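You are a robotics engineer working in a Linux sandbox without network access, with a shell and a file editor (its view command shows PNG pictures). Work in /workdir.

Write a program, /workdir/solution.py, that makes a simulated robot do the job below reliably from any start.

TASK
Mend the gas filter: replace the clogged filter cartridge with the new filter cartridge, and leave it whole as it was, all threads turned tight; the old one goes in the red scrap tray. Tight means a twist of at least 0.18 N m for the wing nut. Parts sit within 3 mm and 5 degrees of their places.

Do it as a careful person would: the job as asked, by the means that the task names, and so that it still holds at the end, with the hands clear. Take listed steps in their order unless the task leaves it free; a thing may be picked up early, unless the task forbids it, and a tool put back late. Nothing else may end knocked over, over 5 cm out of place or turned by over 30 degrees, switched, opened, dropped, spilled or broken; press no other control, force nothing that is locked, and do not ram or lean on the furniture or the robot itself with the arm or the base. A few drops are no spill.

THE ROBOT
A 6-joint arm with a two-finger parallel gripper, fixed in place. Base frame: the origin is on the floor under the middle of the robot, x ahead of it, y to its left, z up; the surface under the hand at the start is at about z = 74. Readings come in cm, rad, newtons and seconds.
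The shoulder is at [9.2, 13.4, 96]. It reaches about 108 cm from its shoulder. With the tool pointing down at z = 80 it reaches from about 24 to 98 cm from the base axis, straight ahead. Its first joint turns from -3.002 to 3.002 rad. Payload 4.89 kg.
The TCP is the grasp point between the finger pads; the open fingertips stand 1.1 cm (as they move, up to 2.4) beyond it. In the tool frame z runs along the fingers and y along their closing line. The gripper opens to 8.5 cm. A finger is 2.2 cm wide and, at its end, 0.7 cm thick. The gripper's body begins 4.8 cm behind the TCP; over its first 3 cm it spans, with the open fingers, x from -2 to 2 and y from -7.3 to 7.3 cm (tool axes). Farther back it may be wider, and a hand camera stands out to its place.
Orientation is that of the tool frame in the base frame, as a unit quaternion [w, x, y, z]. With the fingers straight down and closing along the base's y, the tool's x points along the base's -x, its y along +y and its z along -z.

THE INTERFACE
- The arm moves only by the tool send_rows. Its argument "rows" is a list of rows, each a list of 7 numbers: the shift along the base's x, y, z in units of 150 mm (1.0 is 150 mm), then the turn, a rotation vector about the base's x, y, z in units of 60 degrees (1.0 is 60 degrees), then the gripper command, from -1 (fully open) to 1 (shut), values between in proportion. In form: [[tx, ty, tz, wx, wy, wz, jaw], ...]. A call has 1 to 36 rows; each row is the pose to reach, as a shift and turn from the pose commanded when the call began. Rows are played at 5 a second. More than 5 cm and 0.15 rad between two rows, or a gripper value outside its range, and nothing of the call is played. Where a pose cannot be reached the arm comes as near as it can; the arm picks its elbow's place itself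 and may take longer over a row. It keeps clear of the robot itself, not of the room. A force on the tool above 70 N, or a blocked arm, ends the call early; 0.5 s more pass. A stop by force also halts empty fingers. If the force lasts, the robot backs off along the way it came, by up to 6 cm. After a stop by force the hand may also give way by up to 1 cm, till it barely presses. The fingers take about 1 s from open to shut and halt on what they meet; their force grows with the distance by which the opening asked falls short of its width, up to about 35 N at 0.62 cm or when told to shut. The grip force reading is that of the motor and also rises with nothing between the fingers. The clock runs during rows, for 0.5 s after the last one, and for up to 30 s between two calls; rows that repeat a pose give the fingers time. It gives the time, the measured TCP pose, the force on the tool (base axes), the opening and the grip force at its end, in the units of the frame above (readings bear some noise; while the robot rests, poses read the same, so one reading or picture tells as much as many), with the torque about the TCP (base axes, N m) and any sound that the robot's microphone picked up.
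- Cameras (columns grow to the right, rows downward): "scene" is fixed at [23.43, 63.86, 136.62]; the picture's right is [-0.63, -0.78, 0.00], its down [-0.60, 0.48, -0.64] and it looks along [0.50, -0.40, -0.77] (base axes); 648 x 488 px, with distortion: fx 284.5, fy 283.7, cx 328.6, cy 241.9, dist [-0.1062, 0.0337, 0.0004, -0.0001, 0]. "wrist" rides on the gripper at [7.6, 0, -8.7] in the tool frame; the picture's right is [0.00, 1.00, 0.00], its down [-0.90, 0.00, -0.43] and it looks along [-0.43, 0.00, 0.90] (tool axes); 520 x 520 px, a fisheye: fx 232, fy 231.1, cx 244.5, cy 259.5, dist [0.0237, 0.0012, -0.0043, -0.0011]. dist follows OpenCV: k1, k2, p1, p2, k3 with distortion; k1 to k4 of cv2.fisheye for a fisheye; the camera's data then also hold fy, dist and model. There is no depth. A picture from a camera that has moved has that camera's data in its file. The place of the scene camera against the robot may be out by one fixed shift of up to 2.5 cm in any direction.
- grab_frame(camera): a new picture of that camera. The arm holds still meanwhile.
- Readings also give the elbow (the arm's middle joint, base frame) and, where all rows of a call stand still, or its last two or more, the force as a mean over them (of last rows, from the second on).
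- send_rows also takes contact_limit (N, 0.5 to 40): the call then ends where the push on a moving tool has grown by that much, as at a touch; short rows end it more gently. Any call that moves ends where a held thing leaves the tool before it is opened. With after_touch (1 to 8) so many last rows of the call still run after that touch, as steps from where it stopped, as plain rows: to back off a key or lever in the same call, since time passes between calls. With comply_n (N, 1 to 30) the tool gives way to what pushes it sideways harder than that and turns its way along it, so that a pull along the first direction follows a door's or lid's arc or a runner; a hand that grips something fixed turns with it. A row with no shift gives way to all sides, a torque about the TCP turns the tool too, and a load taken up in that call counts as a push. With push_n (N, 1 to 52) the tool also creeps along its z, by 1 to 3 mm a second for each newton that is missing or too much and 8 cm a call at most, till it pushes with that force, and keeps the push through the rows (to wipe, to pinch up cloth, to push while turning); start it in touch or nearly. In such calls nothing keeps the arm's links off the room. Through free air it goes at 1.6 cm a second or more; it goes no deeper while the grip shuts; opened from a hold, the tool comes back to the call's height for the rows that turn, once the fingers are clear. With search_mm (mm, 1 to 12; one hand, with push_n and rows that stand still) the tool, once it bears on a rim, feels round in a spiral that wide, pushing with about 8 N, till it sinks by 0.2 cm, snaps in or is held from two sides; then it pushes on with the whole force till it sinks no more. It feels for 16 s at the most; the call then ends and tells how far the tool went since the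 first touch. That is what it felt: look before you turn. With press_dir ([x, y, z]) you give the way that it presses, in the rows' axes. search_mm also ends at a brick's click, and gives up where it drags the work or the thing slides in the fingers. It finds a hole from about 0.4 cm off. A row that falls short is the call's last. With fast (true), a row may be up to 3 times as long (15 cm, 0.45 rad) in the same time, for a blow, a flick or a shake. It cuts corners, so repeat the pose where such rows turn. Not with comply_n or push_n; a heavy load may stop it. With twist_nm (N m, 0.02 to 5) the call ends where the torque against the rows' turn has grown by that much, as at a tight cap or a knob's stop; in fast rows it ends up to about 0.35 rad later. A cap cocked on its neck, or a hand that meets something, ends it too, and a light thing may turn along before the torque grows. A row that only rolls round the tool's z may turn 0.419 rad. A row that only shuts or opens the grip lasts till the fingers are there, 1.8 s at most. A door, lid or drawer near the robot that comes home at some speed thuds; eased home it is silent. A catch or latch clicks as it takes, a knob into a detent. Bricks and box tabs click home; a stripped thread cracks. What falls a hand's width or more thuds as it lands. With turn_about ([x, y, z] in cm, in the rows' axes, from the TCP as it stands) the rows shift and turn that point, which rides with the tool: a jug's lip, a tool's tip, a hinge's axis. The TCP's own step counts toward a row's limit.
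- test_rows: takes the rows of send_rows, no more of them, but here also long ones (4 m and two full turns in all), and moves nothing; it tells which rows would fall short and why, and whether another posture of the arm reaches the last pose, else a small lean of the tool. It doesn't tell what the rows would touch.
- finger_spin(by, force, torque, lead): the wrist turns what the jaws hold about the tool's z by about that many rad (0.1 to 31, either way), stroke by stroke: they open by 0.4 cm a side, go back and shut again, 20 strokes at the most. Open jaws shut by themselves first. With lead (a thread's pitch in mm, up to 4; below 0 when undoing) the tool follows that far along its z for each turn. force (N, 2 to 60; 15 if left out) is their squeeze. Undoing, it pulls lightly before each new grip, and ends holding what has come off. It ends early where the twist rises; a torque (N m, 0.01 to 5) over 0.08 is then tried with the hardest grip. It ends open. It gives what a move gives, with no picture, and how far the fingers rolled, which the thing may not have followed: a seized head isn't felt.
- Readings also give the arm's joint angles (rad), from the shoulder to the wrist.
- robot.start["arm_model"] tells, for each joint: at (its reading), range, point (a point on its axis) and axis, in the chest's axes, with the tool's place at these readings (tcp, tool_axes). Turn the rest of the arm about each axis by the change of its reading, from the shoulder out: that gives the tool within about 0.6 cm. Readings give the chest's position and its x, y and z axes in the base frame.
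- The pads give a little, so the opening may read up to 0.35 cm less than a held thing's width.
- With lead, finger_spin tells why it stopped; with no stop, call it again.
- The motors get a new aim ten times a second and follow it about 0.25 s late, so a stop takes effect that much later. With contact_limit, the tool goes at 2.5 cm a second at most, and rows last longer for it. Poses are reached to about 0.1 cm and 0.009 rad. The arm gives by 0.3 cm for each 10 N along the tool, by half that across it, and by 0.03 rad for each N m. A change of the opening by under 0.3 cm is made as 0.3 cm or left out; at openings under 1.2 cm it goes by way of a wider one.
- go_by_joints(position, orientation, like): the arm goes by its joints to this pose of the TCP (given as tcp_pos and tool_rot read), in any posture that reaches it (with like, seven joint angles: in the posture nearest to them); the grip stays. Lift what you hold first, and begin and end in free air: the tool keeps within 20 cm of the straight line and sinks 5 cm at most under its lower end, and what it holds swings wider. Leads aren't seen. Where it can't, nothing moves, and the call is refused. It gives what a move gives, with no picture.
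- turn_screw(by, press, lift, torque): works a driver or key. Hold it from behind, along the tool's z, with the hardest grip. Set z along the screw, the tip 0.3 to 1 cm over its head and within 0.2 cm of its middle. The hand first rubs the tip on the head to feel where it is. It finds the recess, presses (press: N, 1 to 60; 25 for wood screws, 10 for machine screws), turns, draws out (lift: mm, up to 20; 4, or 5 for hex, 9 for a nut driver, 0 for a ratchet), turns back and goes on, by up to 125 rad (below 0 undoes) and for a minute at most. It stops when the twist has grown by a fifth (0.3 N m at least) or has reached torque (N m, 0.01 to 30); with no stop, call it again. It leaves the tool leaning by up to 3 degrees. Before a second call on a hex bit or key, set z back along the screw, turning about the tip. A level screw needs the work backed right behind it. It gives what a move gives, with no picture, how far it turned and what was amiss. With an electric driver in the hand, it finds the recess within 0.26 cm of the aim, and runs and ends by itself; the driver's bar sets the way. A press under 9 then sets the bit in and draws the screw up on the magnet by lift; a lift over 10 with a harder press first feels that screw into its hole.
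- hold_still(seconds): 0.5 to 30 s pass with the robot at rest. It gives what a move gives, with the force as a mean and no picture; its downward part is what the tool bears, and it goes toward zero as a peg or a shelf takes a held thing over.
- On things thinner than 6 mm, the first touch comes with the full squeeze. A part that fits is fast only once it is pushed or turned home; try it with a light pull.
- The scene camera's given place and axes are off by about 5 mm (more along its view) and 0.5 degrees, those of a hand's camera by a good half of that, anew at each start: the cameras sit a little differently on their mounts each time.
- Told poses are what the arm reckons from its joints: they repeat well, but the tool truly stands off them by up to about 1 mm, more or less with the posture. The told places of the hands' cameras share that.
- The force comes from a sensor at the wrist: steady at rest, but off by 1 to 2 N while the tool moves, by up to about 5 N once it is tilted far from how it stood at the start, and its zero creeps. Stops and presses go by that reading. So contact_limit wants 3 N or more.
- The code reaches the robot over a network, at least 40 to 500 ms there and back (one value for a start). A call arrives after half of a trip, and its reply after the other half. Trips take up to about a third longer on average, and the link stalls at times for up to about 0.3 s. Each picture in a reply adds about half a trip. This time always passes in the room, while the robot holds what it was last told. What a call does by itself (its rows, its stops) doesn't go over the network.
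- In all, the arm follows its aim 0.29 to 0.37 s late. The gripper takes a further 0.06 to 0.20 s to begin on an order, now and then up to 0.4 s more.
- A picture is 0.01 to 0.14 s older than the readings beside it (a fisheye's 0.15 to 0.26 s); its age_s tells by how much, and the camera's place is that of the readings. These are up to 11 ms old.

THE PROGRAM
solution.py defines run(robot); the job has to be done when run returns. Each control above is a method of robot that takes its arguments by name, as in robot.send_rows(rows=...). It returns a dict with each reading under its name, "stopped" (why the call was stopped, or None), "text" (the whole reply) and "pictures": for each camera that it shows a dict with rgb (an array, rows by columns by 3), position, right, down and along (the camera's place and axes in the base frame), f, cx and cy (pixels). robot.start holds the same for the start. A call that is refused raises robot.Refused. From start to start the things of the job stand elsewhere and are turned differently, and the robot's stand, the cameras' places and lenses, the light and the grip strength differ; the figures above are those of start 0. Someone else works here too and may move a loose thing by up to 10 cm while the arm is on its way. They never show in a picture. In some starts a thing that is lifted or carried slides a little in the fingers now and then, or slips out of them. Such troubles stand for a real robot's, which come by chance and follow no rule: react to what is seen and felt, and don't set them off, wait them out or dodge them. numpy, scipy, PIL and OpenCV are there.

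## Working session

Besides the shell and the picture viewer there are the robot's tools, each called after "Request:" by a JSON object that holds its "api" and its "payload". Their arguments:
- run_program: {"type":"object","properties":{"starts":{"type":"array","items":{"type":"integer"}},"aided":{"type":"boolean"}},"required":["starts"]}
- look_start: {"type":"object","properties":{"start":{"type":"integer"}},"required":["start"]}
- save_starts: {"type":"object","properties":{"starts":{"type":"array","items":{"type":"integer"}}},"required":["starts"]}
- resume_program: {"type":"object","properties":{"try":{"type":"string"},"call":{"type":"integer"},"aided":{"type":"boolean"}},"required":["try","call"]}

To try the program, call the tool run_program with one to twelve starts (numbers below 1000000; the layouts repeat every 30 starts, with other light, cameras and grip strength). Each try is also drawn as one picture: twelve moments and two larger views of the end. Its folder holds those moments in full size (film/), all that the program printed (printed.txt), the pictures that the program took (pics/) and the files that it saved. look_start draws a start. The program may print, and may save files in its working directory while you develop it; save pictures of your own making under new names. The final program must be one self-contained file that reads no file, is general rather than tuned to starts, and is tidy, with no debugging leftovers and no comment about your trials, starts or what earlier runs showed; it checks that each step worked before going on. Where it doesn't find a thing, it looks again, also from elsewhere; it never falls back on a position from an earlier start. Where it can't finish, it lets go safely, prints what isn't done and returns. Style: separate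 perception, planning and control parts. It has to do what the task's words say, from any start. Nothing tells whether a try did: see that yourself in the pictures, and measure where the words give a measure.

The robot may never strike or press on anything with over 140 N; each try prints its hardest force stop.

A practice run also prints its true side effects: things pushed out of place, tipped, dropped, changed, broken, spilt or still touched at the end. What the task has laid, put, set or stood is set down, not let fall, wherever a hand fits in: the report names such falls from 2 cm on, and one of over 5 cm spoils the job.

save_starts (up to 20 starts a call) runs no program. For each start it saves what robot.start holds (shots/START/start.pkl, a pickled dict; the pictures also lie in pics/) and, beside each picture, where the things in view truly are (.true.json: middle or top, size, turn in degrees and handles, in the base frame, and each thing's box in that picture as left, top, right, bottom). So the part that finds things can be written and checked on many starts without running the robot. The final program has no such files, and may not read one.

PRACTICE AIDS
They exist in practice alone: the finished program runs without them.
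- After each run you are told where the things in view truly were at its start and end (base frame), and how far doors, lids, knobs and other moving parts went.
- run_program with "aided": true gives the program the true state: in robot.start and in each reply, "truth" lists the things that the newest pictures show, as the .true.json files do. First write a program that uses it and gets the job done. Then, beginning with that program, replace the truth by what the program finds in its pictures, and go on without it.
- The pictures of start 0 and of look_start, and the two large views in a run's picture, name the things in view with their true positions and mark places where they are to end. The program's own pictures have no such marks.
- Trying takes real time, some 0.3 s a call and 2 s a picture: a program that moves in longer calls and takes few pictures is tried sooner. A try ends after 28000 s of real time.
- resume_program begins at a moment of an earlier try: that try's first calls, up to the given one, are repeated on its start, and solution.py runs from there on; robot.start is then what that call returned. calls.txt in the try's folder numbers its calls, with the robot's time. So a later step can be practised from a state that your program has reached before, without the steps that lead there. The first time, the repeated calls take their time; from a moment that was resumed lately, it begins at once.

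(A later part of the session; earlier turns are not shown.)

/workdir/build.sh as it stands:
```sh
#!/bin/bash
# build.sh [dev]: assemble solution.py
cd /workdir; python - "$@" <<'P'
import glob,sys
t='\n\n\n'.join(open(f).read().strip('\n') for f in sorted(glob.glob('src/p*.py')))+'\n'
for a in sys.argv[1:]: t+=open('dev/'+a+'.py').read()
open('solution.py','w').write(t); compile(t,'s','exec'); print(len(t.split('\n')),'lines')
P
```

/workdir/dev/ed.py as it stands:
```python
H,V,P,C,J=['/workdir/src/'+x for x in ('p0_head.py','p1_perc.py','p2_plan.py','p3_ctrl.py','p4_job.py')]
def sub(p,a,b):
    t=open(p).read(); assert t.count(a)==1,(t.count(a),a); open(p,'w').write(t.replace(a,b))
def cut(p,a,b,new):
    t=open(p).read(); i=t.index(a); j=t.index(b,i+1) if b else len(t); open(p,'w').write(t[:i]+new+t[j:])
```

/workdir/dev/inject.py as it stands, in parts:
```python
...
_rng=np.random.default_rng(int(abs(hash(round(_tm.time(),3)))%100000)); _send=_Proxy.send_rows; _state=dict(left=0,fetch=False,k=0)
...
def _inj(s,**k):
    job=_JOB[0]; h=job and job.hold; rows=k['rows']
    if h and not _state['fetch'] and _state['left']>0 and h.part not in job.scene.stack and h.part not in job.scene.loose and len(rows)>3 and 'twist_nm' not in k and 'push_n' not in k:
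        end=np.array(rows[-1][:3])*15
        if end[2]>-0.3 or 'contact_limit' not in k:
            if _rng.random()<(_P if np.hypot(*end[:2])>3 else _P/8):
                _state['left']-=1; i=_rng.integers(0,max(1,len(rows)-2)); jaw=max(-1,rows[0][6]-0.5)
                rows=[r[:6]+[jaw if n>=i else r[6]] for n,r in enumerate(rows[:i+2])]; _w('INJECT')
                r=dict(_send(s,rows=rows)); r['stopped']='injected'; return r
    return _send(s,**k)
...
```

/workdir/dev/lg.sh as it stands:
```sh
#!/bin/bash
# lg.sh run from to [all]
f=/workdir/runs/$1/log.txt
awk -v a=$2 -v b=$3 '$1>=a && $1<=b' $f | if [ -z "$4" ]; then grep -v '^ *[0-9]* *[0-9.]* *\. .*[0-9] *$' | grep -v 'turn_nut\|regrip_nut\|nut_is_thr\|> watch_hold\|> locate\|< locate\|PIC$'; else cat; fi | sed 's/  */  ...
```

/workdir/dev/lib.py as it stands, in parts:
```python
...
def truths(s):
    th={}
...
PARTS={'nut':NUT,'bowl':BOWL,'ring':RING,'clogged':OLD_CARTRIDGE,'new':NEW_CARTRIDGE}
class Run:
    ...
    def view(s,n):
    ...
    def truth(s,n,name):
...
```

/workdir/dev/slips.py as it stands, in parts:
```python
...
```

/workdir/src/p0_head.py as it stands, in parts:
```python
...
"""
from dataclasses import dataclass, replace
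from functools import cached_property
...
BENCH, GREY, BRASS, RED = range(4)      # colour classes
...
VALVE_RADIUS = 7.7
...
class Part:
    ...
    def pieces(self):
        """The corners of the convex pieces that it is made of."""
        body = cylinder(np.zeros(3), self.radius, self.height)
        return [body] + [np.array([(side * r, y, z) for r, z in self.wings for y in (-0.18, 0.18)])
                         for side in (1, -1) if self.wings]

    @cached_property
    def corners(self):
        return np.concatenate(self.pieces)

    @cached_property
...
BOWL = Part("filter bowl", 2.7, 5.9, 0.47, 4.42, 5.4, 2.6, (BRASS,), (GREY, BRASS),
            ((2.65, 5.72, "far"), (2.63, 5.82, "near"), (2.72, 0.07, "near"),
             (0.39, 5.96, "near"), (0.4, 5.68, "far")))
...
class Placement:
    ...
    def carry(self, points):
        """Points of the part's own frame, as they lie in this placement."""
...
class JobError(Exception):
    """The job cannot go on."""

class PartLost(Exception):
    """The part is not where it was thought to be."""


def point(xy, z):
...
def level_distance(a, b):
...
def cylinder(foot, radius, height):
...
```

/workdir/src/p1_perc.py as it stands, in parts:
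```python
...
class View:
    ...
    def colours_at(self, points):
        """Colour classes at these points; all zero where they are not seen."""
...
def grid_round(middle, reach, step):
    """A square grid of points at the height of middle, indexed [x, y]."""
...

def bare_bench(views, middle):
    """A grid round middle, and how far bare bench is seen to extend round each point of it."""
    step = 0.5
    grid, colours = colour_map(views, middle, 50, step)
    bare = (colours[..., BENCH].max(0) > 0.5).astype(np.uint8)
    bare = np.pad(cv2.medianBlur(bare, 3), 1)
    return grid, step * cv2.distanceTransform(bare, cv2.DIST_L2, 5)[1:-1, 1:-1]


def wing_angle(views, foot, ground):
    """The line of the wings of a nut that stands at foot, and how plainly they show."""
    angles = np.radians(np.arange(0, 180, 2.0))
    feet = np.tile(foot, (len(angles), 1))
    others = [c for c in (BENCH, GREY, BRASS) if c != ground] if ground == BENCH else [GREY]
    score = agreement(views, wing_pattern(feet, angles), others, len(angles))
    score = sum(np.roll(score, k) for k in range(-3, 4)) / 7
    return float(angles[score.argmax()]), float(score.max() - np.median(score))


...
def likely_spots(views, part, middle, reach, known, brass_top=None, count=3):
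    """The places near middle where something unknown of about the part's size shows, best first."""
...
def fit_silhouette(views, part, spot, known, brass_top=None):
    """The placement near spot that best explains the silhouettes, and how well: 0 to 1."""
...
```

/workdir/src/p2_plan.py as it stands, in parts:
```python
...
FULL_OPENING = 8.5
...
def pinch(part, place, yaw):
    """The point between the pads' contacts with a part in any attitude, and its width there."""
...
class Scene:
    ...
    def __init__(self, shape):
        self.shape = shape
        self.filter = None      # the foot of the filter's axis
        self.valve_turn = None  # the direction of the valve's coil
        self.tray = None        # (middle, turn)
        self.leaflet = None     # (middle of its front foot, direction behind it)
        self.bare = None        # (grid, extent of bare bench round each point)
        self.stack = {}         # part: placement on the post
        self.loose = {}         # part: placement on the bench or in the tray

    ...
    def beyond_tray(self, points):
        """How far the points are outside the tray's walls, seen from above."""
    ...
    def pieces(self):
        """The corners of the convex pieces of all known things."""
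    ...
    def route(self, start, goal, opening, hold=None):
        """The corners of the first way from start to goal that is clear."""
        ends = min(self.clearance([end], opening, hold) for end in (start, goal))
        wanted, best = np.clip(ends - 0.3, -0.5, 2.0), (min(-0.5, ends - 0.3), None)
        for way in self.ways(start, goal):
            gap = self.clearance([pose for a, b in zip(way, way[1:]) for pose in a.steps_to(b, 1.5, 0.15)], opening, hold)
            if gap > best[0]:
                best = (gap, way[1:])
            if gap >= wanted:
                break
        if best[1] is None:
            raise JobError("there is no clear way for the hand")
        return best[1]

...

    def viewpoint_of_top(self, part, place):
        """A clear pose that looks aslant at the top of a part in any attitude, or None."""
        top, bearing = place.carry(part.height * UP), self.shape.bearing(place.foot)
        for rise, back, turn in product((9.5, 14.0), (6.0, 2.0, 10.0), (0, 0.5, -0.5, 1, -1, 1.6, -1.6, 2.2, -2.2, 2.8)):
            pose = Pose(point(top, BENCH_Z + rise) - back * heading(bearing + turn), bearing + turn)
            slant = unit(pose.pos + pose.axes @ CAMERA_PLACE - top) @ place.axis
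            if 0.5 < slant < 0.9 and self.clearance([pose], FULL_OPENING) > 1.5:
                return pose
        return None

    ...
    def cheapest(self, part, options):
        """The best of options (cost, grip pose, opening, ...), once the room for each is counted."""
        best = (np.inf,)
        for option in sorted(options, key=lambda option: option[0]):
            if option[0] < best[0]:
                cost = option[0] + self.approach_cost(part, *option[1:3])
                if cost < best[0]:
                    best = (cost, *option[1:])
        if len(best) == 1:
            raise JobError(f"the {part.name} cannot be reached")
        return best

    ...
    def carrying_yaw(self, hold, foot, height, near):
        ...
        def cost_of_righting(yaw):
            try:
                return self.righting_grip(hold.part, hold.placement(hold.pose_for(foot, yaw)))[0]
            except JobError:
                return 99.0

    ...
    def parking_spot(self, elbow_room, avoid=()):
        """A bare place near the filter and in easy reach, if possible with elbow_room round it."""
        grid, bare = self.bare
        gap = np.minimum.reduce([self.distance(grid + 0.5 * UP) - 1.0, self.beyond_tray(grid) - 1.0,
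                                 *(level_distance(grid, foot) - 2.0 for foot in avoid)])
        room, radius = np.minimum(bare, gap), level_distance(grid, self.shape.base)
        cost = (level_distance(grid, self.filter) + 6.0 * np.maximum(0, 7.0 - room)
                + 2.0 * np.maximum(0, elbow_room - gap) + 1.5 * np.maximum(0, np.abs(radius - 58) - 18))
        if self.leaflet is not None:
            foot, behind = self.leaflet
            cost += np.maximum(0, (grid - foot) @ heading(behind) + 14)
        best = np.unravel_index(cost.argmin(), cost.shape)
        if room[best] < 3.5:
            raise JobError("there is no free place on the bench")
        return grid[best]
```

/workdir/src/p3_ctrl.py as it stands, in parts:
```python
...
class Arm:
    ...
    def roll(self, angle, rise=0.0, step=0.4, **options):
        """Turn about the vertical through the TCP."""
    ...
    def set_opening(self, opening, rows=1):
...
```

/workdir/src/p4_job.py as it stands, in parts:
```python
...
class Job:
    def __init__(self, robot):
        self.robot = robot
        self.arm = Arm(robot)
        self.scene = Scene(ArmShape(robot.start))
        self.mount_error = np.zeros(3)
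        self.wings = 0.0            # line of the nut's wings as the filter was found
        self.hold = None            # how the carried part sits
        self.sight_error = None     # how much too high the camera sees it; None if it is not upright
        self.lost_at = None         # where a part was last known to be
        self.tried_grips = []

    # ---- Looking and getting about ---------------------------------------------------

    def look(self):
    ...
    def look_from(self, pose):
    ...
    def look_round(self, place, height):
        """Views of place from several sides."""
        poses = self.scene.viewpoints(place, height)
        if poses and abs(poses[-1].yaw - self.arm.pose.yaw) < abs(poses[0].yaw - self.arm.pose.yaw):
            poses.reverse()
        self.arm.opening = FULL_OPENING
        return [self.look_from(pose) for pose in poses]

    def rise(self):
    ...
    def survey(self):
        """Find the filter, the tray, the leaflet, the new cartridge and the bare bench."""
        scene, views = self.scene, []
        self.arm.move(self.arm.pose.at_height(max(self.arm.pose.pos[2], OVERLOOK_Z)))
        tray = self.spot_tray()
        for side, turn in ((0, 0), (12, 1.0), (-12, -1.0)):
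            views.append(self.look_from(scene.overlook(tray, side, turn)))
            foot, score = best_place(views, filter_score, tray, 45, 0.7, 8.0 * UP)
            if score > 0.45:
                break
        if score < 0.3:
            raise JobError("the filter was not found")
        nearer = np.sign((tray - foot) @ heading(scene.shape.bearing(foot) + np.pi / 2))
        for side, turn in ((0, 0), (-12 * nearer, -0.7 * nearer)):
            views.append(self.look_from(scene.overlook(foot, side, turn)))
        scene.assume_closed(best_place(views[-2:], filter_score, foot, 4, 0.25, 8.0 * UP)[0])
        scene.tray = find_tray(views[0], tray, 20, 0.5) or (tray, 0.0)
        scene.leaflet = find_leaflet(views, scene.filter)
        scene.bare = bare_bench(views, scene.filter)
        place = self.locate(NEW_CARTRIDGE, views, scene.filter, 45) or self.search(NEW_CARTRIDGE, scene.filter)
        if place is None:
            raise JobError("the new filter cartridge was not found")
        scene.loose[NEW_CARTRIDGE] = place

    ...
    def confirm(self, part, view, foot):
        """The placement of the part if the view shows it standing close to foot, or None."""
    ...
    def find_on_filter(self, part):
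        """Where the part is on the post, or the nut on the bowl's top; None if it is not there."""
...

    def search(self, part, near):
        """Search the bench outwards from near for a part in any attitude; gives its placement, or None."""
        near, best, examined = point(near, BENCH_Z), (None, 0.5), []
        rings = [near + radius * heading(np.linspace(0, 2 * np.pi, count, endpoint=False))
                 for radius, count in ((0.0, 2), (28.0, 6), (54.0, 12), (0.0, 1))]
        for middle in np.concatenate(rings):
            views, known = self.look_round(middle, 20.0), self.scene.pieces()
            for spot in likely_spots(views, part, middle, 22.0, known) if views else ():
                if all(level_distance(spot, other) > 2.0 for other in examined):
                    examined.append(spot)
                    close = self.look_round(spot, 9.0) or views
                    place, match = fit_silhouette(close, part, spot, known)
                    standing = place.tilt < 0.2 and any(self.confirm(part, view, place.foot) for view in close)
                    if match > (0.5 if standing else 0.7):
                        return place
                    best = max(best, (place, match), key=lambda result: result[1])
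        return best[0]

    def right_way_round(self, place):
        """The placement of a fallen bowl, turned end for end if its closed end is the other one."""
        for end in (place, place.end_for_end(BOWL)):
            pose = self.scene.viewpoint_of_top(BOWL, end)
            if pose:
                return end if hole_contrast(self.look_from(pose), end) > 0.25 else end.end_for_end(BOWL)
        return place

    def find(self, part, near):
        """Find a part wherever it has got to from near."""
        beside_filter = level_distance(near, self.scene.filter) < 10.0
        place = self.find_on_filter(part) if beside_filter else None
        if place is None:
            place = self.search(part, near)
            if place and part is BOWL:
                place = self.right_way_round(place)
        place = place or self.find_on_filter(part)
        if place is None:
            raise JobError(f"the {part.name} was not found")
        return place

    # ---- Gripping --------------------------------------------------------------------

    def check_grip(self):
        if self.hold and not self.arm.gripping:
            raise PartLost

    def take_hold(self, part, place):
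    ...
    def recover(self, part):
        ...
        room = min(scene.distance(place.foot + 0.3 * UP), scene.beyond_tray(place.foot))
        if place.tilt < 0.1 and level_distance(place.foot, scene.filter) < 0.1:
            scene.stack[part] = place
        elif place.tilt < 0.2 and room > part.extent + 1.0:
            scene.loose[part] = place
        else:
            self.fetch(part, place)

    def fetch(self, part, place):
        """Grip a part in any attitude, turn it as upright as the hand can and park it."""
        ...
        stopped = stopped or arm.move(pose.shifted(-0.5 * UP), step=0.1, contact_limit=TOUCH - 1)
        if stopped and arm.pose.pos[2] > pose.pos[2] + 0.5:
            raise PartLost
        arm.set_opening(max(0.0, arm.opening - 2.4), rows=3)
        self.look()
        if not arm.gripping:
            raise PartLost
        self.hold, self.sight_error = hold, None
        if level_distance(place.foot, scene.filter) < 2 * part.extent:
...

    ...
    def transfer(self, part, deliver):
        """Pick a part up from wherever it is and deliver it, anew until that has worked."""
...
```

Request:
{"api": "run_program", "payload": {"starts": [11,3,14,17,12,13,15,16], "aided": true}}

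```text
start 11: the program ran to its end; ended at 626 s after 313 calls; force stops 0; side effects: none; picture: runs/019_start11/film.png
truly, at the start (base frame, cm): new filter cartridge middle [90.4, -58.1, 76.2], turned 53.0 degrees; filter bowl middle [60.0, -59.5, 81.3], turned -180.0 degrees; wing nut middle [60.0, -59.5, 85.4], turned -180.0 degrees; scrap top [33.3, -54.5, 74.4], turned 165.0 degrees; red scrap tray middle [33.3, -54.5, 75.5], turned 165.0 degrees
truly, at the end (base frame, cm): new filter cartridge middle [90.4, -58.1, 76.2], turned 53.0 degrees; filter bowl middle [50.0, -48.5, 77.0], turned -171.0 degrees; wing nut middle [60.6, -47.2, 75.1], turned -64.0 degrees; clogged filter cartridge middle [60.0, -59.5, 80.6], turned 178.0 degrees; scrap top [33.3, -54.5, 74.4], turned 165.0 degrees; ear defenders middle [8.0, -95.0, 78.1], turned -150.0 degrees; red scrap tray middle [33.3, -54.5, 75.5], turned 165.0 degrees; filter leaflet middle [55.9, -86.9, 87.3], turned 163.0 degrees
Stopped: the swarf catcher ring cannot be reached. Not done: take off the ring; put the clogged cartridge in the tray; fit the new cartridge; fit the ring; fit the bowl; fit and tighten the wing nut; check the tray.

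start 3: the program ran to its end; ended at 1093 s after 506 calls; force stops 0; side effects: none; picture: runs/019_start3/film.png
truly, at the start (base frame, cm): new filter cartridge middle [61.2, 56.8, 76.2], turned 87.0 degrees; filter bowl middle [54.5, 45.0, 81.3], turned -90.0 degrees; wing nut middle [54.5, 45.0, 85.4], turned -90.0 degrees; scrap top [58.8, 18.6, 74.4], turned -107.0 degrees; red scrap tray middle [58.8, 18.6, 75.5], turned -107.0 degrees
truly, at the end (base frame, cm): filter bowl middle [54.5, 45.0, 81.3], turned -104.0 degrees; wing nut middle [54.5, 45.0, 85.4], turned 80.0 degrees; clogged filter cartridge middle [58.6, 18.0, 76.6], turned -120.0 degrees; scrap top [58.8, 18.6, 74.4], turned -107.0 degrees; red scrap tray middle [58.8, 18.6, 75.5], turned -107.0 degrees; ear defenders middle [90.0, -7.0, 78.1], turned -60.0 degrees
The filter is mended.

start 14: the program ran to its end; ended at 1030 s after 500 calls; force stops 0; side effects: none; picture: runs/019_start14/film.png
truly, at the start (base frame, cm): new filter cartridge middle [71.0, 62.6, 76.2], turned 108.0 degrees; filter bowl middle [59.5, 55.0, 81.3], turned -90.0 degrees; wing nut middle [59.5, 55.0, 85.4], turned -90.0 degrees; scrap top [59.8, 28.5, 74.4], turned -74.0 degrees; red scrap tray middle [59.8, 28.5, 75.5], turned -74.0 degrees
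truly, at the end (base frame, cm): filter bowl middle [59.5, 55.0, 81.3], turned -95.0 degrees; wing nut middle [59.5, 55.0, 85.4], turned -105.0 degrees; clogged filter cartridge middle [60.1, 28.5, 76.6], turned -89.0 degrees; scrap top [59.8, 28.5, 74.4], turned -74.0 degrees; red scrap tray middle [59.8, 28.5, 75.5], turned -74.0 degrees; filter leaflet middle [91.3, 47.6, 87.3], turned -93.0 degrees
The filter is mended.

start 17: the program ran to its end; ended at 1118 s after 593 calls; force stops 0; side effects: none; picture: runs/019_start17/film.png
truly, at the start (base frame, cm): new filter cartridge middle [63.3, 40.8, 76.2], turned -59.0 degrees; filter bowl middle [54.5, 45.0, 81.3], turned -90.0 degrees; wing nut middle [54.5, 45.0, 85.4], turned -90.0 degrees; scrap top [47.9, 18.4, 74.4], turned -51.0 degrees
truly, at the end (base frame, cm): filter bowl middle [54.5, 45.0, 81.3], turned -147.0 degrees; wing nut middle [54.5, 45.0, 85.4], turned -100.0 degrees; clogged filter cartridge middle [48.0, 18.1, 76.6], turned -92.0 degrees; scrap top [47.9, 18.4, 74.4], turned -51.0 degrees; red scrap tray middle [47.9, 18.4, 75.5], turned -51.0 degrees
The filter is mended.

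start 12: the program ran to its end; ended at 1336 s after 584 calls; force stops 0; side effects: none; picture: runs/019_start12/film.png
truly, at the start (base frame, cm): new filter cartridge middle [45.4, 55.3, 76.2], turned 32.0 degrees; filter bowl middle [54.5, 50.0, 81.3], turned -90.0 degrees; wing nut middle [54.5, 50.0, 85.4], turned -90.0 degrees; scrap top [52.2, 26.9, 74.4], turned -109.0 degrees; red scrap tray middle [52.2, 26.9, 75.5], turned -109.0 degrees
truly, at the end (base frame, cm): filter bowl middle [54.4, 50.0, 81.3], turned 132.0 degrees; wing nut middle [54.5, 50.0, 85.4], turned -105.0 degrees; clogged filter cartridge middle [51.5, 27.1, 76.6], turned -120.0 degrees; scrap top [52.2, 26.9, 74.4], turned -109.0 degrees; red scrap tray middle [52.2, 26.9, 75.5], turned -109.0 degrees; filter leaflet middle [76.5, 61.4, 87.3], turned -73.0 degrees
The filter is mended.

start 13: the program ran to its end; ended at 1008 s after 486 calls; force stops 0; side effects: yard ear defenders was pushed out of place; picture: runs/019_start13/film.png
truly, at the start (base frame, cm): new filter cartridge middle [59.7, -50.0, 76.2], turned 160.0 degrees; filter bowl middle [60.0, -64.5, 81.3], turned -180.0 degrees; wing nut middle [60.0, -64.5, 85.4], turned -180.0 degrees; scrap top [38.2, -53.3, 74.4], turned -158.0 degrees; red scrap tray middle [38.2, -53.3, 75.5], turned -158.0 degrees
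truly, at the end (base frame, cm): new filter cartridge middle [59.7, -49.4, 76.2], turned 162.0 degrees; swarf catcher ring middle [58.9, -51.8, 75.5], turned 172.0 degrees; filter bowl middle [50.3, -45.8, 77.0], turned 179.0 degrees; wing nut middle [67.8, -44.4, 75.1], turned 2.0 degrees; clogged filter cartridge middle [60.0, -64.5, 80.6], turned -177.0 degrees; scrap top [38.2, -53.3, 74.4], turned -158.0 degrees
Stopped: there is no clear way for the hand. Not done: take off the ring; put the clogged cartridge in the tray; fit the new cartridge; fit the ring; fit the bowl; fit and tighten the wing nut; check the tray.

start 15: the program ran to its end; ended at 1299 s after 623 calls; force stops 0; side effects: none; picture: runs/019_start15/film.png
truly, at the start (base frame, cm): new filter cartridge middle [66.2, 56.6, 76.2], turned 108.0 degrees; filter bowl middle [64.5, 45.0, 81.3], turned -90.0 degrees; wing nut middle [64.5, 45.0, 85.4], turned -90.0 degrees; scrap top [65.4, 18.5, 74.4], turned -100.0 degrees; red scrap tray middle [65.4, 18.5, 75.5], turned -100.0 degrees
truly, at the end (base frame, cm): filter bowl middle [64.4, 45.1, 81.3], turned -87.0 degrees; wing nut middle [64.5, 45.0, 85.4], turned -102.0 degrees; clogged filter cartridge middle [65.5, 18.5, 76.6], turned -105.0 degrees; scrap top [65.4, 18.5, 74.4], turned -100.0 degrees; red scrap tray middle [65.4, 18.5, 75.5], turned -100.0 degrees; filter leaflet middle [85.5, 39.6, 87.3], turned -91.0 degrees
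The filter is mended.

start 16: the program ran to its end; ended at 1136 s after 591 calls; force stops 0; side effects: none; picture: runs/019_start16/film.png
truly, at the start (base frame, cm): new filter cartridge middle [52.1, 50.8, 76.2], turned 102.0 degrees; filter bowl middle [64.5, 40.0, 81.3], turned -90.0 degrees; wing nut middle [64.5, 40.0, 85.4], turned -90.0 degrees; scrap top [58.7, 16.6, 74.4], turned -121.0 degrees; red scrap tray middle [58.7, 16.6, 75.5], turned -121.0 degrees
truly, at the end (base frame, cm): filter bowl middle [64.5, 40.0, 81.3], turned -79.0 degrees; wing nut middle [64.5, 40.0, 85.4], turned -99.0 degrees; clogged filter cartridge middle [58.5, 16.5, 76.6], turned -135.0 degrees; scrap top [58.7, 16.6, 74.4], turned -121.0 degrees; red scrap tray middle [58.7, 16.6, 75.5], turned -121.0 degrees
The filter is mended.
```

```bash
cd /workdir/dev && python slips.py 019 | cut -c10- | sed 's/ r[0-9.]* z[0-9.]* > / /' | paste - - - | cut -c1-200; python ev.py 019 60 | sed 's/[0-9]* letgo //g; s/[0-9]* INJ/INJ/g' | cut -c1-700
```

```text
11 108 INJ nut r12.0 z9.8 => r12.1 z1.1 t0	11 147 INJ bowl r7.4 z20.3 => r0.5 z8.3 t20	11 207 INJ ring r7.2 z15.2 => r14.3 z1.5 t90
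12 106 INJ nut r6.4 z15.3 => r1.9 z11.4 t0	12 164 INJ bowl r15.7 z11.8 => r15.7 z3.0 t0	12 205 INJ ring r14.7 z15.2 => r12.3 z0.5 t0
12 289 INJ new r8.4 z19.4 => r9.4 z2.2 t0	12 356 INJ bowl r15.7 z11.9 => r10.0 z2.9 t180	12 458 INJ nut r10.8 z15.2 => r12.8 z1.1 t0
13 111 INJ nut r4.8 z15.3 => r1.6 z11.4 t0	13 169 INJ bowl r0.0 z20.3 => r0.5 z8.3 t19	13 229 INJ ring r7.2 z15.2 => r12.8 z1.5 t90
13 371 SLIP ring r22.2 z2.5 => r12.8 z1.5 t90	14 106 INJ nut r12.4 z9.9 => r12.4 z1.1 t0	14 145 INJ bowl r5.0 z20.3 => r0.1 z8.5 t9
14 205 INJ ring r17.5 z9.8 => r16.1 z0.5 t0	14 264 INJ new r13.6 z19.5 => r13.0 z2.2 t0	14 305 INJ ring r17.7 z15.1 => r18.7 z0.5 t0
14 368 INJ nut r7.4 z15.3 => r11.9 z1.1 t0	15 106 INJ nut r5.0 z15.3 => r1.8 z11.5 t8	15 149 SLIP nut r12.1 z7.0 => r10.6 z0.7 t119
15 214 INJ bowl r0.0 z20.3 => r0.1 z7.4 t0	15 243 INJ ring r15.2 z15.2 => r11.6 z0.5 t0	15 300 INJ new r11.7 z8.2 => r11.8 z2.2 t0
15 347 INJ ring r8.6 z15.2 => r10.5 z0.5 t0	15 395 INJ bowl r15.1 z6.3 => r15.1 z3.0 t0	15 444 INJ nut r11.5 z15.3 => r7.2 z0.9 t90
15 466 SLIP nut r8.3 z3.4 => r6.8 z1.1 t0	16 106 INJ nut r12.1 z11.7 => r12.4 z1.1 t0	16 158 INJ ring r14.7 z9.8 => r14.8 z0.5 t0
16 217 INJ new r16.4 z15.1 => r16.4 z2.2 t0	16 260 SLIP ring r14.7 z8.9 => r15.2 z0.5 t0	16 286 INJ ring r6.5 z15.2 => r6.8 z0.9 t20
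16 389 INJ bowl r15.1 z16.0 => r15.0 z3.0 t0	16 436 INJ nut r2.4 z15.3 => r6.9 z1.1 t0	17 108 INJ nut r12.2 z9.9 => r12.2 z1.1 t0
17 147 INJ bowl r14.6 z18.2 => r14.4 z3.0 t0	17 188 INJ ring r15.3 z9.8 => r18.1 z0.5 t0	17 245 INJ new r9.7 z8.8 => r9.7 z2.2 t0
17 296 INJ ring r0.0 z15.2 => r21.7 z0.5 t180	17 365 INJ bowl r7.1 z20.3 => r31.7 z2.9 t180	17 471 INJ nut r12.1 z15.2 => r12.1 z1.1 t0
3 113 INJ nut r12.3 z9.9 => r12.3 z1.1 t0	3 137 SLIP nut r12.4 z6.1 => r14.7 z0.7 t119	3 202 INJ bowl r0.0 z20.3 => r0.1 z7.4 t0
3 283 INJ ring r0.1 z15.2 => r11.4 z0.5 t0	3 333 INJ bowl r14.6 z20.2 => r14.6 z3.0 t0	3 382 INJ nut r12.3 z13.5 => r12.3 z1.1 t0
3 : INJ nut found[t0/0 r12 z1.1] 137 SLIP nut/park found[t115/119 r15 z0.7] fetch found[t0/0 r12 z1.1] INJ bowl onpost INJ ring found[t0/0 r11 z0.5] INJ bowl found[t0/0 r15 z3.0] INJ nut found[t0/0 r12 z1.1] | ['506', '1092.1'] The filter is mended.
11 : INJ nut found[t0/0 r12 z1.1] INJ bowl onpost fetch found[t0/0 r15 z3.0] INJ ring found[t0/None r-1 z-1.0] 310 ! pick_from_bench JobError the swarf catcher ring cannot be reache 310 > give_up (JobError,PartLost,Refused) | ['313', '625.6'] Stopped: the swarf cat
12 : INJ nut onpost fetch found[t0/0 r13 z1.1] INJ bowl found[t0/0 r16 z3.0] INJ ring found[t0/0 r12 z0.5] fetch found[t0/0 r20 z0.5] INJ new found[t0/0 r9 z2.2] INJ bowl found[t0/180 r10 z2.9] fetch found[t91/90 r20 z2.7] fetch found[t0/0 r15 z3.0] INJ nut found[t0/0 r13 z1.1] | ['584', '1335.3'] The filter is mended.
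13 : INJ nut onpost fetch found[t0/0 r22 z1.1] INJ bowl onpost fetch found[t0/0 r22 z3.0] INJ ring found[t94/90 r13 z1.5] fetch found[t0/90 r13 z1.5] fetch 371 SLIP ring/park 483 ! search JobError there is no clear way for the hand 483 ! find JobError there is no clear way for the hand 483 ! recover JobError there is no clear way for the hand 483 > give_up (JobError,PartLost,Refused) | ['486', '1007.8'] Stopped: there is no c
14 : INJ nut found[t0/0 r12 z1.1] INJ bowl onpost fetch found[t0/0 r15 z3.0] INJ ring found[t0/0 r16 z0.5] INJ new found[t0/0 r13 z2.2] INJ ring found[t0/0 r19 z0.5] INJ nut found[t0/0 r12 z1.1] | ['500', '1029.1'] The filter is mended.
15 : INJ nut onpost fetch found[t3/0 r12 z1.1] 149 SLIP nut/park found[t116/119 r11 z0.7] fetch found[t0/0 r13 z1.1] INJ bowl onpost INJ ring found[t0/0 r12 z0.5] INJ new found[t0/0 r12 z2.2] INJ ring found[t0/0 r10 z0.5] INJ bowl found[t0/0 r15 z3.0] INJ nut 444 SLIP nut/_nut found[t93/90 r7 z0.9] fetch 466 SLIP nut/_nut found[t0/0 r7 z1.1] fetch found[t0/0 r12 z1.1] | ['623', '1298.2'] The filter is mended.
16 : INJ nut found[t0/0 r12 z1.1] INJ ring found[t0/0 r15 z0.5] INJ new found[t0/0 r16 z2.2] 260 SLIP ring/post found[t0/0 r15 z0.5] INJ ring found[t0/20 r7 z0.9] fetch found[t0/17 r7 z0.9] fetch found[t0/0 r15 z0.5] INJ bowl found[t0/0 r15 z3.0] INJ nut found[t0/0 r7 z1.1] fetch found[t0/0 r12 z1.1] | ['591', '1136.0'] The filter is mended.
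17 : INJ nut found[t0/0 r12 z1.1] INJ bowl found[t0/0 r14 z3.0] INJ ring found[t0/0 r18 z0.5] INJ new found[t0/0 r10 z2.2] INJ ring found[t0/180 r22 z0.5] found[t0/0 r14 z3.0] INJ bowl found[t0/180 r32 z2.9] fetch found[t90/90 r20 z2.7] fetch found[t0/0 r14 z3.0] 455 feel INJ nut found[t0/0 r12 z1.1] | ['593', '1118.1'] The filter is mended.
```

```bash
cd /workdir; dev/lg.sh 019_start11 205 313 | grep 'fit_sil\|likely\|< search\|PIC.*ring\|< confirm' | sed 's/(V[0-9V,]*) ring//; s/PIC.*ring/PIC ring/' | cut -c1-120 | head -30; echo; dev/lg.sh 019_start13 228 380 | grep 'fit_sil\|< search\|fetch\|STOP\|< confirm' | sed 's/ring ->//' | cut -c1-140 | head -40
```

```text
 206 404.1 PIC ring[60.1 -59.5 87.2] y178 t0
 212 414.6 PIC ring[74.2 -61.4 75.5] y-83 t90 nut[60.6 -47.2 75.1] y-64 t0
 222 436.0 = likely_spots  -> ([74.46 -61.58 74.00],[60.26 -47.18 74.00])
 228 445.4 = fit_silhouette  -> (Pl([74.73 -61.32 75.62] w-88 t99 h-180),0.69)
 234 458.2 = fit_silhouette  -> (Pl([60.36 -47.56 75.43] w144 t74 h52),0.26)
 240 470.1 = likely_spots  -> ([74.46 -61.58 74.00],[60.26 -47.18 74.00])
 246 483.0 = likely_spots  -> ()
 252 495.8 = likely_spots  -> ()
 258 508.7 = likely_spots  -> ([33.06 -51.78 74.00],[37.06 -59.98 74.00])
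 264 520.6 = fit_silhouette  -> (Pl([33.21 -50.47 74.00] w32),0.32)
 270 532.6 = fit_silhouette  -> (Pl([36.44 -58.02 75.91] w149 t106 h59),0.45)
 274 541.5 = likely_spots  -> ([37.46 -58.03 74.00])
 280 557.4 = likely_spots  -> ()
 286 570.1 = likely_spots  -> ()
 292 582.7 = likely_spots  -> ()
 298 595.5 = likely_spots  -> ()
 304 608.5 = likely_spots  -> ()
 310 621.3 = likely_spots  -> ([4.49 -101.98 74.00],[14.09 -96.78 74.00],[14.69 -99.98 74.00])
 310 621.3 = fit_silhouette  -> (Pl([8.32 -104.45 74.00] w-20),0.57)
 310 621.3 < confirm Pl([8.31 -103.96 74.00] w0)
 310 621.3 < search Pl([8.32 -104.45 74.00] w-20)

 250 492.1 = fit_silhouette (V246,V248,V250)  (Pl([58.90 -51.54 74.00] w0),0.27)
 256 503.8 = fit_silhouette (V252,V254,V256)  (Pl([60.40 -48.99 75.55] w134 t93 h44),0.25)
 286 567.6 = fit_silhouette (V282,V284,V286)  (Pl([42.83 -53.34 75.43] w-32 t73 h-114),0.47)
 322 647.8 = fit_silhouette (V318,V320,V322)  (Pl([13.92 -101.37 76.80] w114 t94 h24),0.60)
 328 662.6 < search Pl([13.92 -101.37 76.80] w114 t94 h24)
 328 662.6 > fetch ring Pl([13.92 -101.37 76.80] w114 t94 h24)
 339 698.9 . 12 contact [59.49 -34.24 77.49] y-63 F [-0.4 1.0 -1.5] T 0.02 w 1.13 g 23.7 STOP stopped in row 6: the force on the tool change
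 354 729.0 = fit_silhouette (V350,V352,V354)  (Pl([55.50 -41.79 75.81] w9 t92 h-82),0.59)
 360 741.0 = fit_silhouette (V356,V358,V360)  (Pl([60.43 -48.93 75.72] w140 t92 h50),0.25)
 366 753.4 = fit_silhouette (V362,V364,V366)  (Pl([54.90 -43.02 74.00] w46),0.71)
 366 753.4 < confirm Pl([55.07 -42.15 74.00] w0)
 366 753.4 < search Pl([54.90 -43.02 74.00] w46)
 366 753.4 > fetch ring Pl([54.90 -43.02 74.00] w46)
 370 768.9 . 10 contact [54.89 -42.97 76.33] y16 F [-0.9 0.3 1.4] T 0.03 w 4.16 g 0.0 STOP stopped in row 7: the force on the tool changed b
 371 771.0 . 3 [54.88 -42.97 76.49] y16 F [-0.46 -0.01 3.6] T 0.03 w 1.77 g 0.0 STOP stopped in row 2: the held thing left the tool; the com
 372 771.0 ! fetch PartLost 
```

```bash
cd /workdir/dev; python sv.py 019_start13 59 -51 6 ring 246 248 250; python - <<'E'
import cv2
im=cv2.imread('/tmp/a.png'); cv2.imwrite('/tmp/a.png',cv2.resize(im,None,fx=0.7,fy=0.7))
E
```

```text
{'name': 'swarf catcher ring', 'centre': [58.9, -51.8, 75.5], 'size': [3.0, 3.0, 1.0], 'yaw': 172.0, 'tilt': 90, 'foot_top_z': [73.4, 77.6]}
```

View /tmp/a.png

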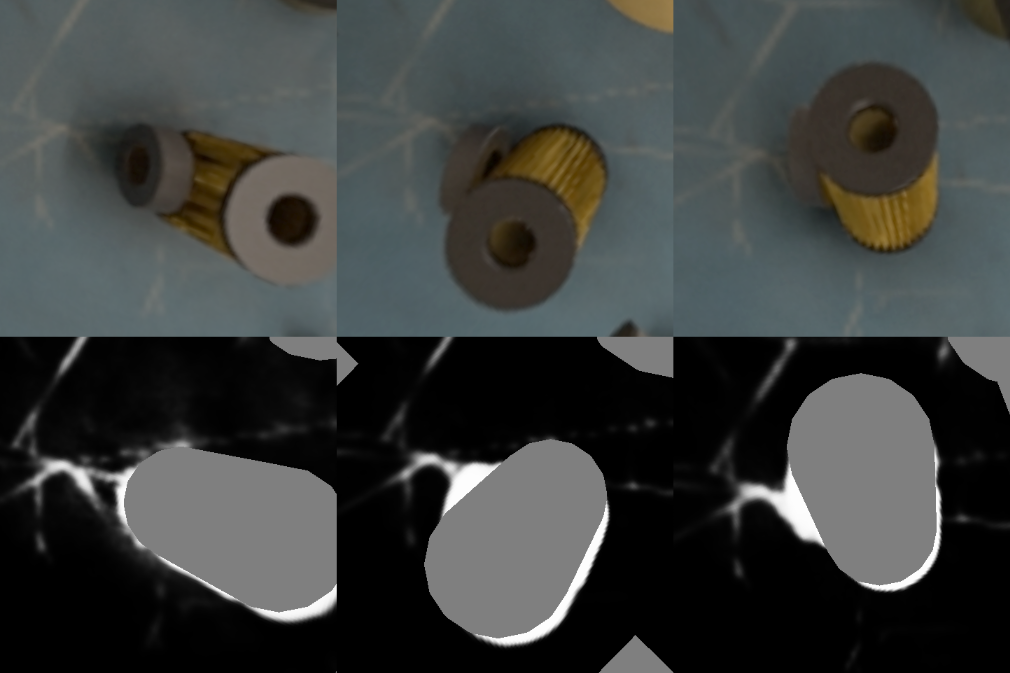

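```bash
cd /workdir/dev; python - <<'E'
from lib import *
import collections
c=collections.defaultdict(list)
for s in range(30):
    th=truths(s); f=th.get('filter bowl')
    for n,t in th.items():
        if f: c[n].append(level_distance(t.get('centre',t.get('top',[0,0,0])),f['centre']))
for n,v in c.items(): print(n,len(v),'%.0f..%.0f'%(min(v),max(v)))
# accepted matches in the injection runs
rows=[]
for d in sorted(glob.glob('/workdir/runs/01[89]_*')):
    R=Run(d.split('/')[-1])
    for l in R.log:
        if '= fit_silhouette' in l:
            ns=list(map(int,re.findall(r'V(\d+)',l))); p=l.split()[5]; t=next((R.truth(n,p) for n in ns if R.truth(n,p)),None)
            e=re.search(r'Pl\(\[(.*?)\].*,(\S+)\) ',l); xy=np.array(e.group(1).split(),float)
            ok=t is not None and level_distance(xy,t['centre'])<PARTS[p].extent+0.5
            rows.append((p,bool(ok),float(e.group(2)),t['tilt'] if ok else -1))
for p in PARTS:
    print(p,'true',' '.join('%.2f/%d'%(m,t) for q,ok,m,t in sorted(rows,key=lambda r:r[2]) if q==p and ok)[:230]); print('   false',sorted([m for q,ok,m,t in rows if q==p and not ok])[::-1][:12])
E
```

```text
new filter cartridge 30 10..30
filter bowl 30 0..0
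wing nut 30 0..0
scrap 30 15..28
ear defenders 1 63..63
red scrap tray 12 20..27
filter leaflet 1 25..25
nut true 0.64/0 0.68/0 0.69/0 0.69/0 0.69/0 0.70/0 0.70/0 0.71/8 0.72/0 0.72/0 0.72/0 0.72/0 0.72/0 0.73/0 0.73/0 0.77/0 0.78/0 0.78/0 0.79/0 0.79/0 0.81/0 0.81/0 0.81/0 0.81/0 0.84/0 0.88/90 0.88/119 0.89/90 0.89/119 0.92/119 0.92/90
   false [0.17, 0.12]
bowl true 0.05/20 0.55/20 0.58/20 0.93/90 0.97/180 0.97/180 0.98/0 0.98/0 0.98/0 0.98/0 0.98/0 0.98/0 0.98/0 0.98/0 0.99/0 0.99/0 0.99/0 0.99/90 0.99/0 0.99/0 0.99/0 0.99/90 0.99/0
   false [0.81, 0.64, 0.64, 0.59]
ring true 0.27/90 0.38/90 0.69/90 0.72/0 0.73/0 0.73/0 0.76/17 0.76/180 0.78/20 0.79/0 0.79/0 0.79/0 0.80/180 0.81/0 0.81/0 0.81/0 0.81/0 0.84/0 0.84/0 0.85/0
   false [0.71, 0.61, 0.6, 0.59, 0.59, 0.59, 0.57, 0.56, 0.55, 0.47, 0.45, 0.32]
clogged true 0.80/0 0.85/90 0.95/0 0.96/0 0.96/0 0.97/0
   false [0.0]
new true 0.93/90 0.96/0 0.97/0 0.97/0 0.97/0 0.98/180 0.98/0 0.98/0 0.98/0 0.98/0
   false []
```

```bash
cd /workdir && PYTHONPATH=dev python - <<'E'
from ed import *
sub(H,'''        body = cylinder(np.zeros(3), self.radius, self.height)
        return [body] + [np.array([(side * r, y, z) for r, z in self.wings for y in (-0.18, 0.18)])
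                         for side in (1, -1) if self.wings]
''','''        body = cylinder(np.zeros(3), self.radius, self.height)
        wings = [np.array([(side * r, y, z) for r, z in self.wings for y in (-0.18, 0.18)])
                 for side in (1, -1) if self.wings]
        if self.height > self.radius or wings:
            return [body, *wings]
        walls = np.stack([body, cylinder(np.zeros(3), self.bore, self.height)]).reshape(4, -1, 3)
        return [np.roll(walls, -k, 1)[:, :3].reshape(-1, 3) for k in range(0, walls.shape[1], 2)]
''')
E
cd dev; cat > t_sil.py <<'E'
from lib import *
rows=[]; want=sys.argv[2:]
for d in sorted(glob.glob('/workdir/runs/%s_*'%sys.argv[1])):
    R=Run(d.split('/')[-1])
    for l in R.log:
        if '= fit_silhouette' in l:
            ns=list(map(int,re.findall(r'V(\d+)',l))); p=l.split()[5]; t=next((R.truth(n,p) for n in ns if R.truth(n,p)),None)
            if p not in want: continue
            e=re.search(r'Pl\(\[(.*?)\].*,(\S+)\) ',l); xy=np.array(e.group(1).split(),float)
            if xy[2]>83: continue
            ok=t is not None and level_distance(xy,t['centre'])<PARTS[p].extent+0.5
            pl,m=fit_silhouette([R.view(n) for n in ns],PARTS[p],point(xy,74),[k.astype(float) for k in R.fr[ns[0]]['known']])
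            rows.append((p,bool(ok),m,'%d>%.0f'%(t['tilt'],np.degrees(pl.tilt)) if ok else '%d/%d:%dv'%(R.start,ns[0],len(ns))))
for p in want:
    print(p,'true',' '.join('%.2f/%s'%(m,t) for q,ok,m,t in sorted(rows,key=lambda r:r[2]) if q==p and ok)[:500]); print('   false',['%.2f %s'%x for x in sorted([(m,t) for q,ok,m,t in rows if q==p and not ok])[::-1][:12]])
E
python t_sil.py '01[89]' ring bowl
```

```text
ring true 0.34/90>93 0.39/90>88 0.69/90>100 0.77/0>0 0.78/0>0 0.78/0>0 0.78/17>0 0.80/20>0 0.82/180>0 0.82/0>0 0.83/0>0 0.83/0>0 0.84/180>0 0.84/0>0 0.84/0>0 0.85/0>0 0.85/0>0 0.86/0>0 0.86/0>0 0.86/0>0
   false ['0.63 13/362:3v', '0.62 13/383:3v', '0.60 13/318:3v', '0.59 13/350:3v', '0.58 13/443:3v', '0.56 13/431:3v', '0.55 13/395:3v', '0.54 13/455:3v', '0.49 11/306:3v', '0.47 13/461:3v', '0.45 13/282:3v', '0.43 11/266:3v']
bowl true 0.15/20>0 0.37/20>116 0.93/90>90 0.97/0>0 0.97/180>0 0.97/180>0 0.98/0>0 0.98/0>0 0.98/0>0 0.98/0>0 0.98/0>0 0.98/0>0 0.98/0>0 0.99/0>0 0.99/0>0 0.99/0>0 0.99/90>88 0.99/0>0 0.99/90>91 0.99/0>0 0.99/0>0 0.99/0>0
   false ['0.64 3/172:3v', '0.64 3/166:3v', '0.59 3/160:3v']
```

```bash
cd /workdir/dev; python sv.py 019_start11 74.2 -61.4 5 ring 224 226 228; python - <<'E'
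import cv2
im=cv2.imread('/tmp/a.png'); cv2.imwrite('/tmp/a.png',cv2.resize(im,None,fx=0.6,fy=0.6))
E
```

```text
{'name': 'swarf catcher ring', 'centre': [74.2, -61.4, 75.5], 'size': [3.0, 3.0, 1.0], 'yaw': -83.0, 'tilt': 90, 'foot_top_z': [73.9, 77.1]}
```

View /tmp/a.png

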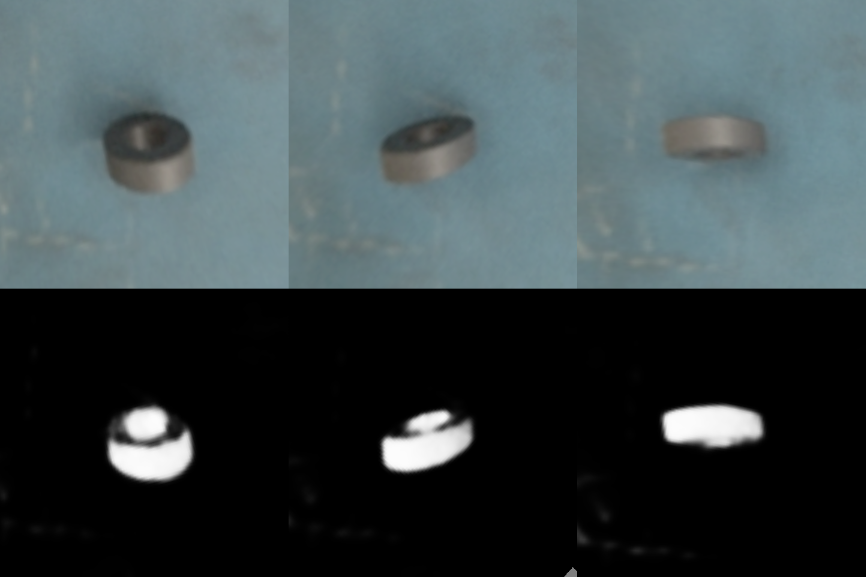

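```bash
cd /workdir && PYTHONPATH=dev python - <<'E'
from ed import *
cut(V,'def bare_bench','def wing_angle','''class BenchMap:
    """Where the bench has been seen bare, on a grid round middle."""

    def __init__(self, middle, step=0.5):
        self.grid, self.step = grid_round(middle, 85, step), step
        self.bare = np.zeros(self.grid.shape[:2], np.uint8)

    def add(self, views):
        for view in views:
            self.bare |= view.colours_at(self.grid)[..., BENCH] > 0.5

    def depth(self, mask):
        return self.step * cv2.distanceTransform(np.pad(mask, 1), cv2.DIST_L2, 5)[1:-1, 1:-1]

    def room(self):
        """How far bare bench extends round each point."""
        return self.depth(cv2.medianBlur(self.bare, 3))

    def inland(self):
        """How far each point is inside the outline of the known bench."""
        _, labels, stats, _ = cv2.connectedComponentsWithStats((self.room() > 2.0).astype(np.uint8))
        cells = np.argwhere(labels == 1 + stats[1:, cv2.CC_STAT_AREA].argmax())[:, ::-1].astype(np.int32)
        return self.depth(cv2.fillConvexPoly(np.zeros_like(self.bare), cv2.convexHull(cells), 1))

    def was_bare(self, place):
        return bool(self.bare[level_distance(self.grid, place) < self.step].any())


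''')
sub(P,'        self.bare = None        # (grid, extent of bare bench round each point)','        self.bench = None       # a BenchMap')
sub(P,'''        grid, bare = self.bare
''','''        grid, bare = self.bench.grid, self.bench.room()
''')
sub(P,'''    def viewpoint_of_top(''','''    def next_lookout(self, near, visited):
        """The place over the known bench that is nearest to near and not yet searched, or None."""
        grid = self.bench.grid
        wanted = (self.bench.inland() > 8.0) & (np.abs(level_distance(grid, self.shape.base) - 62) < 32)
        for place in visited:
            wanted &= level_distance(grid, place) > 20.0
        return grid[wanted][level_distance(grid[wanted], near).argmin()] if wanted.any() else None

    def is_familiar(self, place):
        """Whether anything unknown at place can only be a part that has got there since the survey."""
        return (self.bench.was_bare(place) or self.beyond_tray(place) < -1.0
                or level_distance(place, self.filter) < VALVE_RADIUS + 2.0)

    def neighbour(self, part, place):
        """A loose part on the bench that stands too close to a part at place for the fingers, or None."""
        middle = place.carry(part.middle)
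        return next((other for other, there in self.loose.items() if self.beyond_tray(there.foot) > 0
                     and level_distance(there.foot, middle) < part.extent + other.radius + 1.2), None)

    def viewpoint_of_top(''')
sub(J,'''        scene.bare = bare_bench(views, scene.filter)
''','''        scene.bench = BenchMap(scene.filter)
        scene.bench.add(views)
''')
sub(J,'''        self.arm.opening = FULL_OPENING
        return [self.look_from(pose) for pose in poses]
''','''        self.arm.opening, views = FULL_OPENING, []
        for pose in poses:
            with suppress(NoWay):
                views.append(self.look_from(pose))
        return views
''')
sub(H,'from dataclasses','from contextlib import suppress\nfrom dataclasses')
sub(H,'class PartLost','''class NoWay(JobError):
    """The hand cannot get to where it is wanted."""


class PartLost''')
sub(P,'raise JobError("there is no clear way for the hand")','raise NoWay("there is no clear way for the hand")')
sub(P,'raise JobError(f"the {part.name} cannot be reached")','raise NoWay(f"the {part.name} cannot be reached")')
sub(P,'''            except JobError:
                return 99.0''','''            except NoWay:
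                return 99.0''')
cut(J,'    def search(self','    def right_way_round','''    def examine(self, part, spot, views):
        """The placement of the part that best explains what shows at spot, and how sure that is; 1 is enough."""
        scene = self.scene
        familiar = scene.is_familiar(spot)
        if not familiar and fit_silhouette(views, part, spot, scene.pieces())[1] < 0.7:
            return None, 0.0
        views = self.look_round(spot, 9.0) or views
        for other, there in scene.loose.items():
            if level_distance(there.foot, spot) < 12.0:
                found = (self.confirm(other, view, there.foot) for view in views)
                scene.loose[other] = next(filter(None, found), there)
        place, match = fit_silhouette(views, part, spot, scene.pieces())
        return place, match / 0.55 if familiar else float(match > 0.75)

    def search(self, part, near):
        """Search the bench outwards from near for a part in any attitude; gives its placement, or None."""
        scene, best, visited, examined = self.scene, (None, 0.45), [], []
        for count in range(16):
            middle = scene.next_lookout(near, visited if count > 1 else [])
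            if middle is None:
                break
            visited.append(middle)
            views = self.look_round(middle, 20.0)
            scene.bench.add(views)
            for spot in likely_spots(views, part, middle, 22.0, scene.pieces()) if views else ():
                if all(level_distance(spot, other) > 2.0 for other in examined):
                    examined.append(spot)
                    best = max(best, self.examine(part, spot, views), key=lambda result: result[1])
                    if best[1] >= 1.0:
                        return best[0]
        return best[0]

''')
cut(J,'    def find(self','    # ---- Gripping','''    def find(self, part, near):
        """Find a part wherever it has got to from near."""
        for _ in range(2):
            place = self.find_on_filter(part) if level_distance(near, self.scene.filter) < 10.0 else None
            if place:
                return place
            place = self.search(part, near)
            if place:
                return self.right_way_round(place) if part is BOWL else place
            near = self.scene.filter
        raise JobError(f"the {part.name} was not found")

''')
sub(J,'''        if place.tilt < 0.1 and level_distance(place.foot, scene.filter) < 0.1:
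            scene.stack[part] = place
        elif place.tilt < 0.2 and room > part.extent + 1.0:
            scene.loose[part] = place
        else:
            self.fetch(part, place)
''','''        neighbour = scene.neighbour(part, place)
        if place.tilt < 0.1 and level_distance(place.foot, scene.filter) < 0.1:
            scene.stack[part] = place
        elif neighbour and neighbour not in self.moved_aside:
            self.moved_aside.add(neighbour)
            scene.loose[part] = place
            self.transfer(neighbour, self.park)
            self.lost_at = scene.loose.pop(part).foot
        elif place.tilt < 0.2 and room > part.extent + 1.0:
            scene.loose[part] = place
        else:
            self.fetch(part, place)
''')
sub(J,'''        self.tried_grips = []

''','''        self.tried_grips = []
        self.moved_aside = set()

''')
sub(J,'''        arm.set_opening(max(0.0, arm.opening - 2.4), rows=3)
        self.look()
        if not arm.gripping:
            raise PartLost
''','''        width = pinch(part, place, pose.yaw)[1]
        arm.set_opening(max(0.0, width - 1.2), rows=3)
        self.look()
        if not arm.gripping or abs(arm.width - width) > 0.9:
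            raise PartLost
''')
sub(J,'''        if stopped and arm.pose.pos[2] > pose.pos[2] + 0.5:
            raise PartLost
''','''        if stopped and arm.pose.pos[2] > pose.pos[2] + 0.5:
            raise PartLost
''')
E
grep -n "def let_go" -A8 src/p4_job.py; grep -n "def neighbour" -A6 src/p2_plan.py
```

```text
255:    def let_go(self):
256-        """Free the hand wherever it is; what it still holds is first lowered until it touches."""
257-        arm = self.arm
258-        if arm.gripping:
259-            arm.move(arm.pose.at_height(BENCH_Z + 1.5), step=0.4, contact_limit=TOUCH)
260-        self.release()
261-
262-    def pick_from_bench(self, part):
263-        arm, scene = self.arm, self.scene
271:    def neighbour(self, part, place):
272-        """A loose part on the bench that stands too close to a part at place for the fingers, or None."""
273-        middle = place.carry(part.middle)
274-        return next((other for other, there in self.loose.items() if self.beyond_tray(there.foot) > 0
275-                     and level_distance(there.foot, middle) < part.extent + other.radius + 1.2), None)
276-
277-    def viewpoint_of_top(self, part, place):
```

```bash
cd /workdir && python - <<'E'
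t=open('dev/inject.py').read()
t=t.replace("jaw=max(-1,rows[0][6]-0.5)","""jaw=max(-1,rows[0][6]-0.5)
                c=[n for n,r in enumerate(rows[:-1]) if 0.5<level_distance(job.arm.pose.pos+15*np.array(r[:3]),job.scene.filter)<_NEAR]
                if c and _rng.random()<0.8: i=int(_rng.choice(c))""")
open('dev/inject.py','w').write(t)
E
cat > dev/cfg.py <<'E'

_DROPS=[1,0,2,1,1,2,1,1]; _P=0.9; _UPTO=11; _NEAR=5.5
E
./build.sh logger cfg inject
```

```text
2061 lines
```

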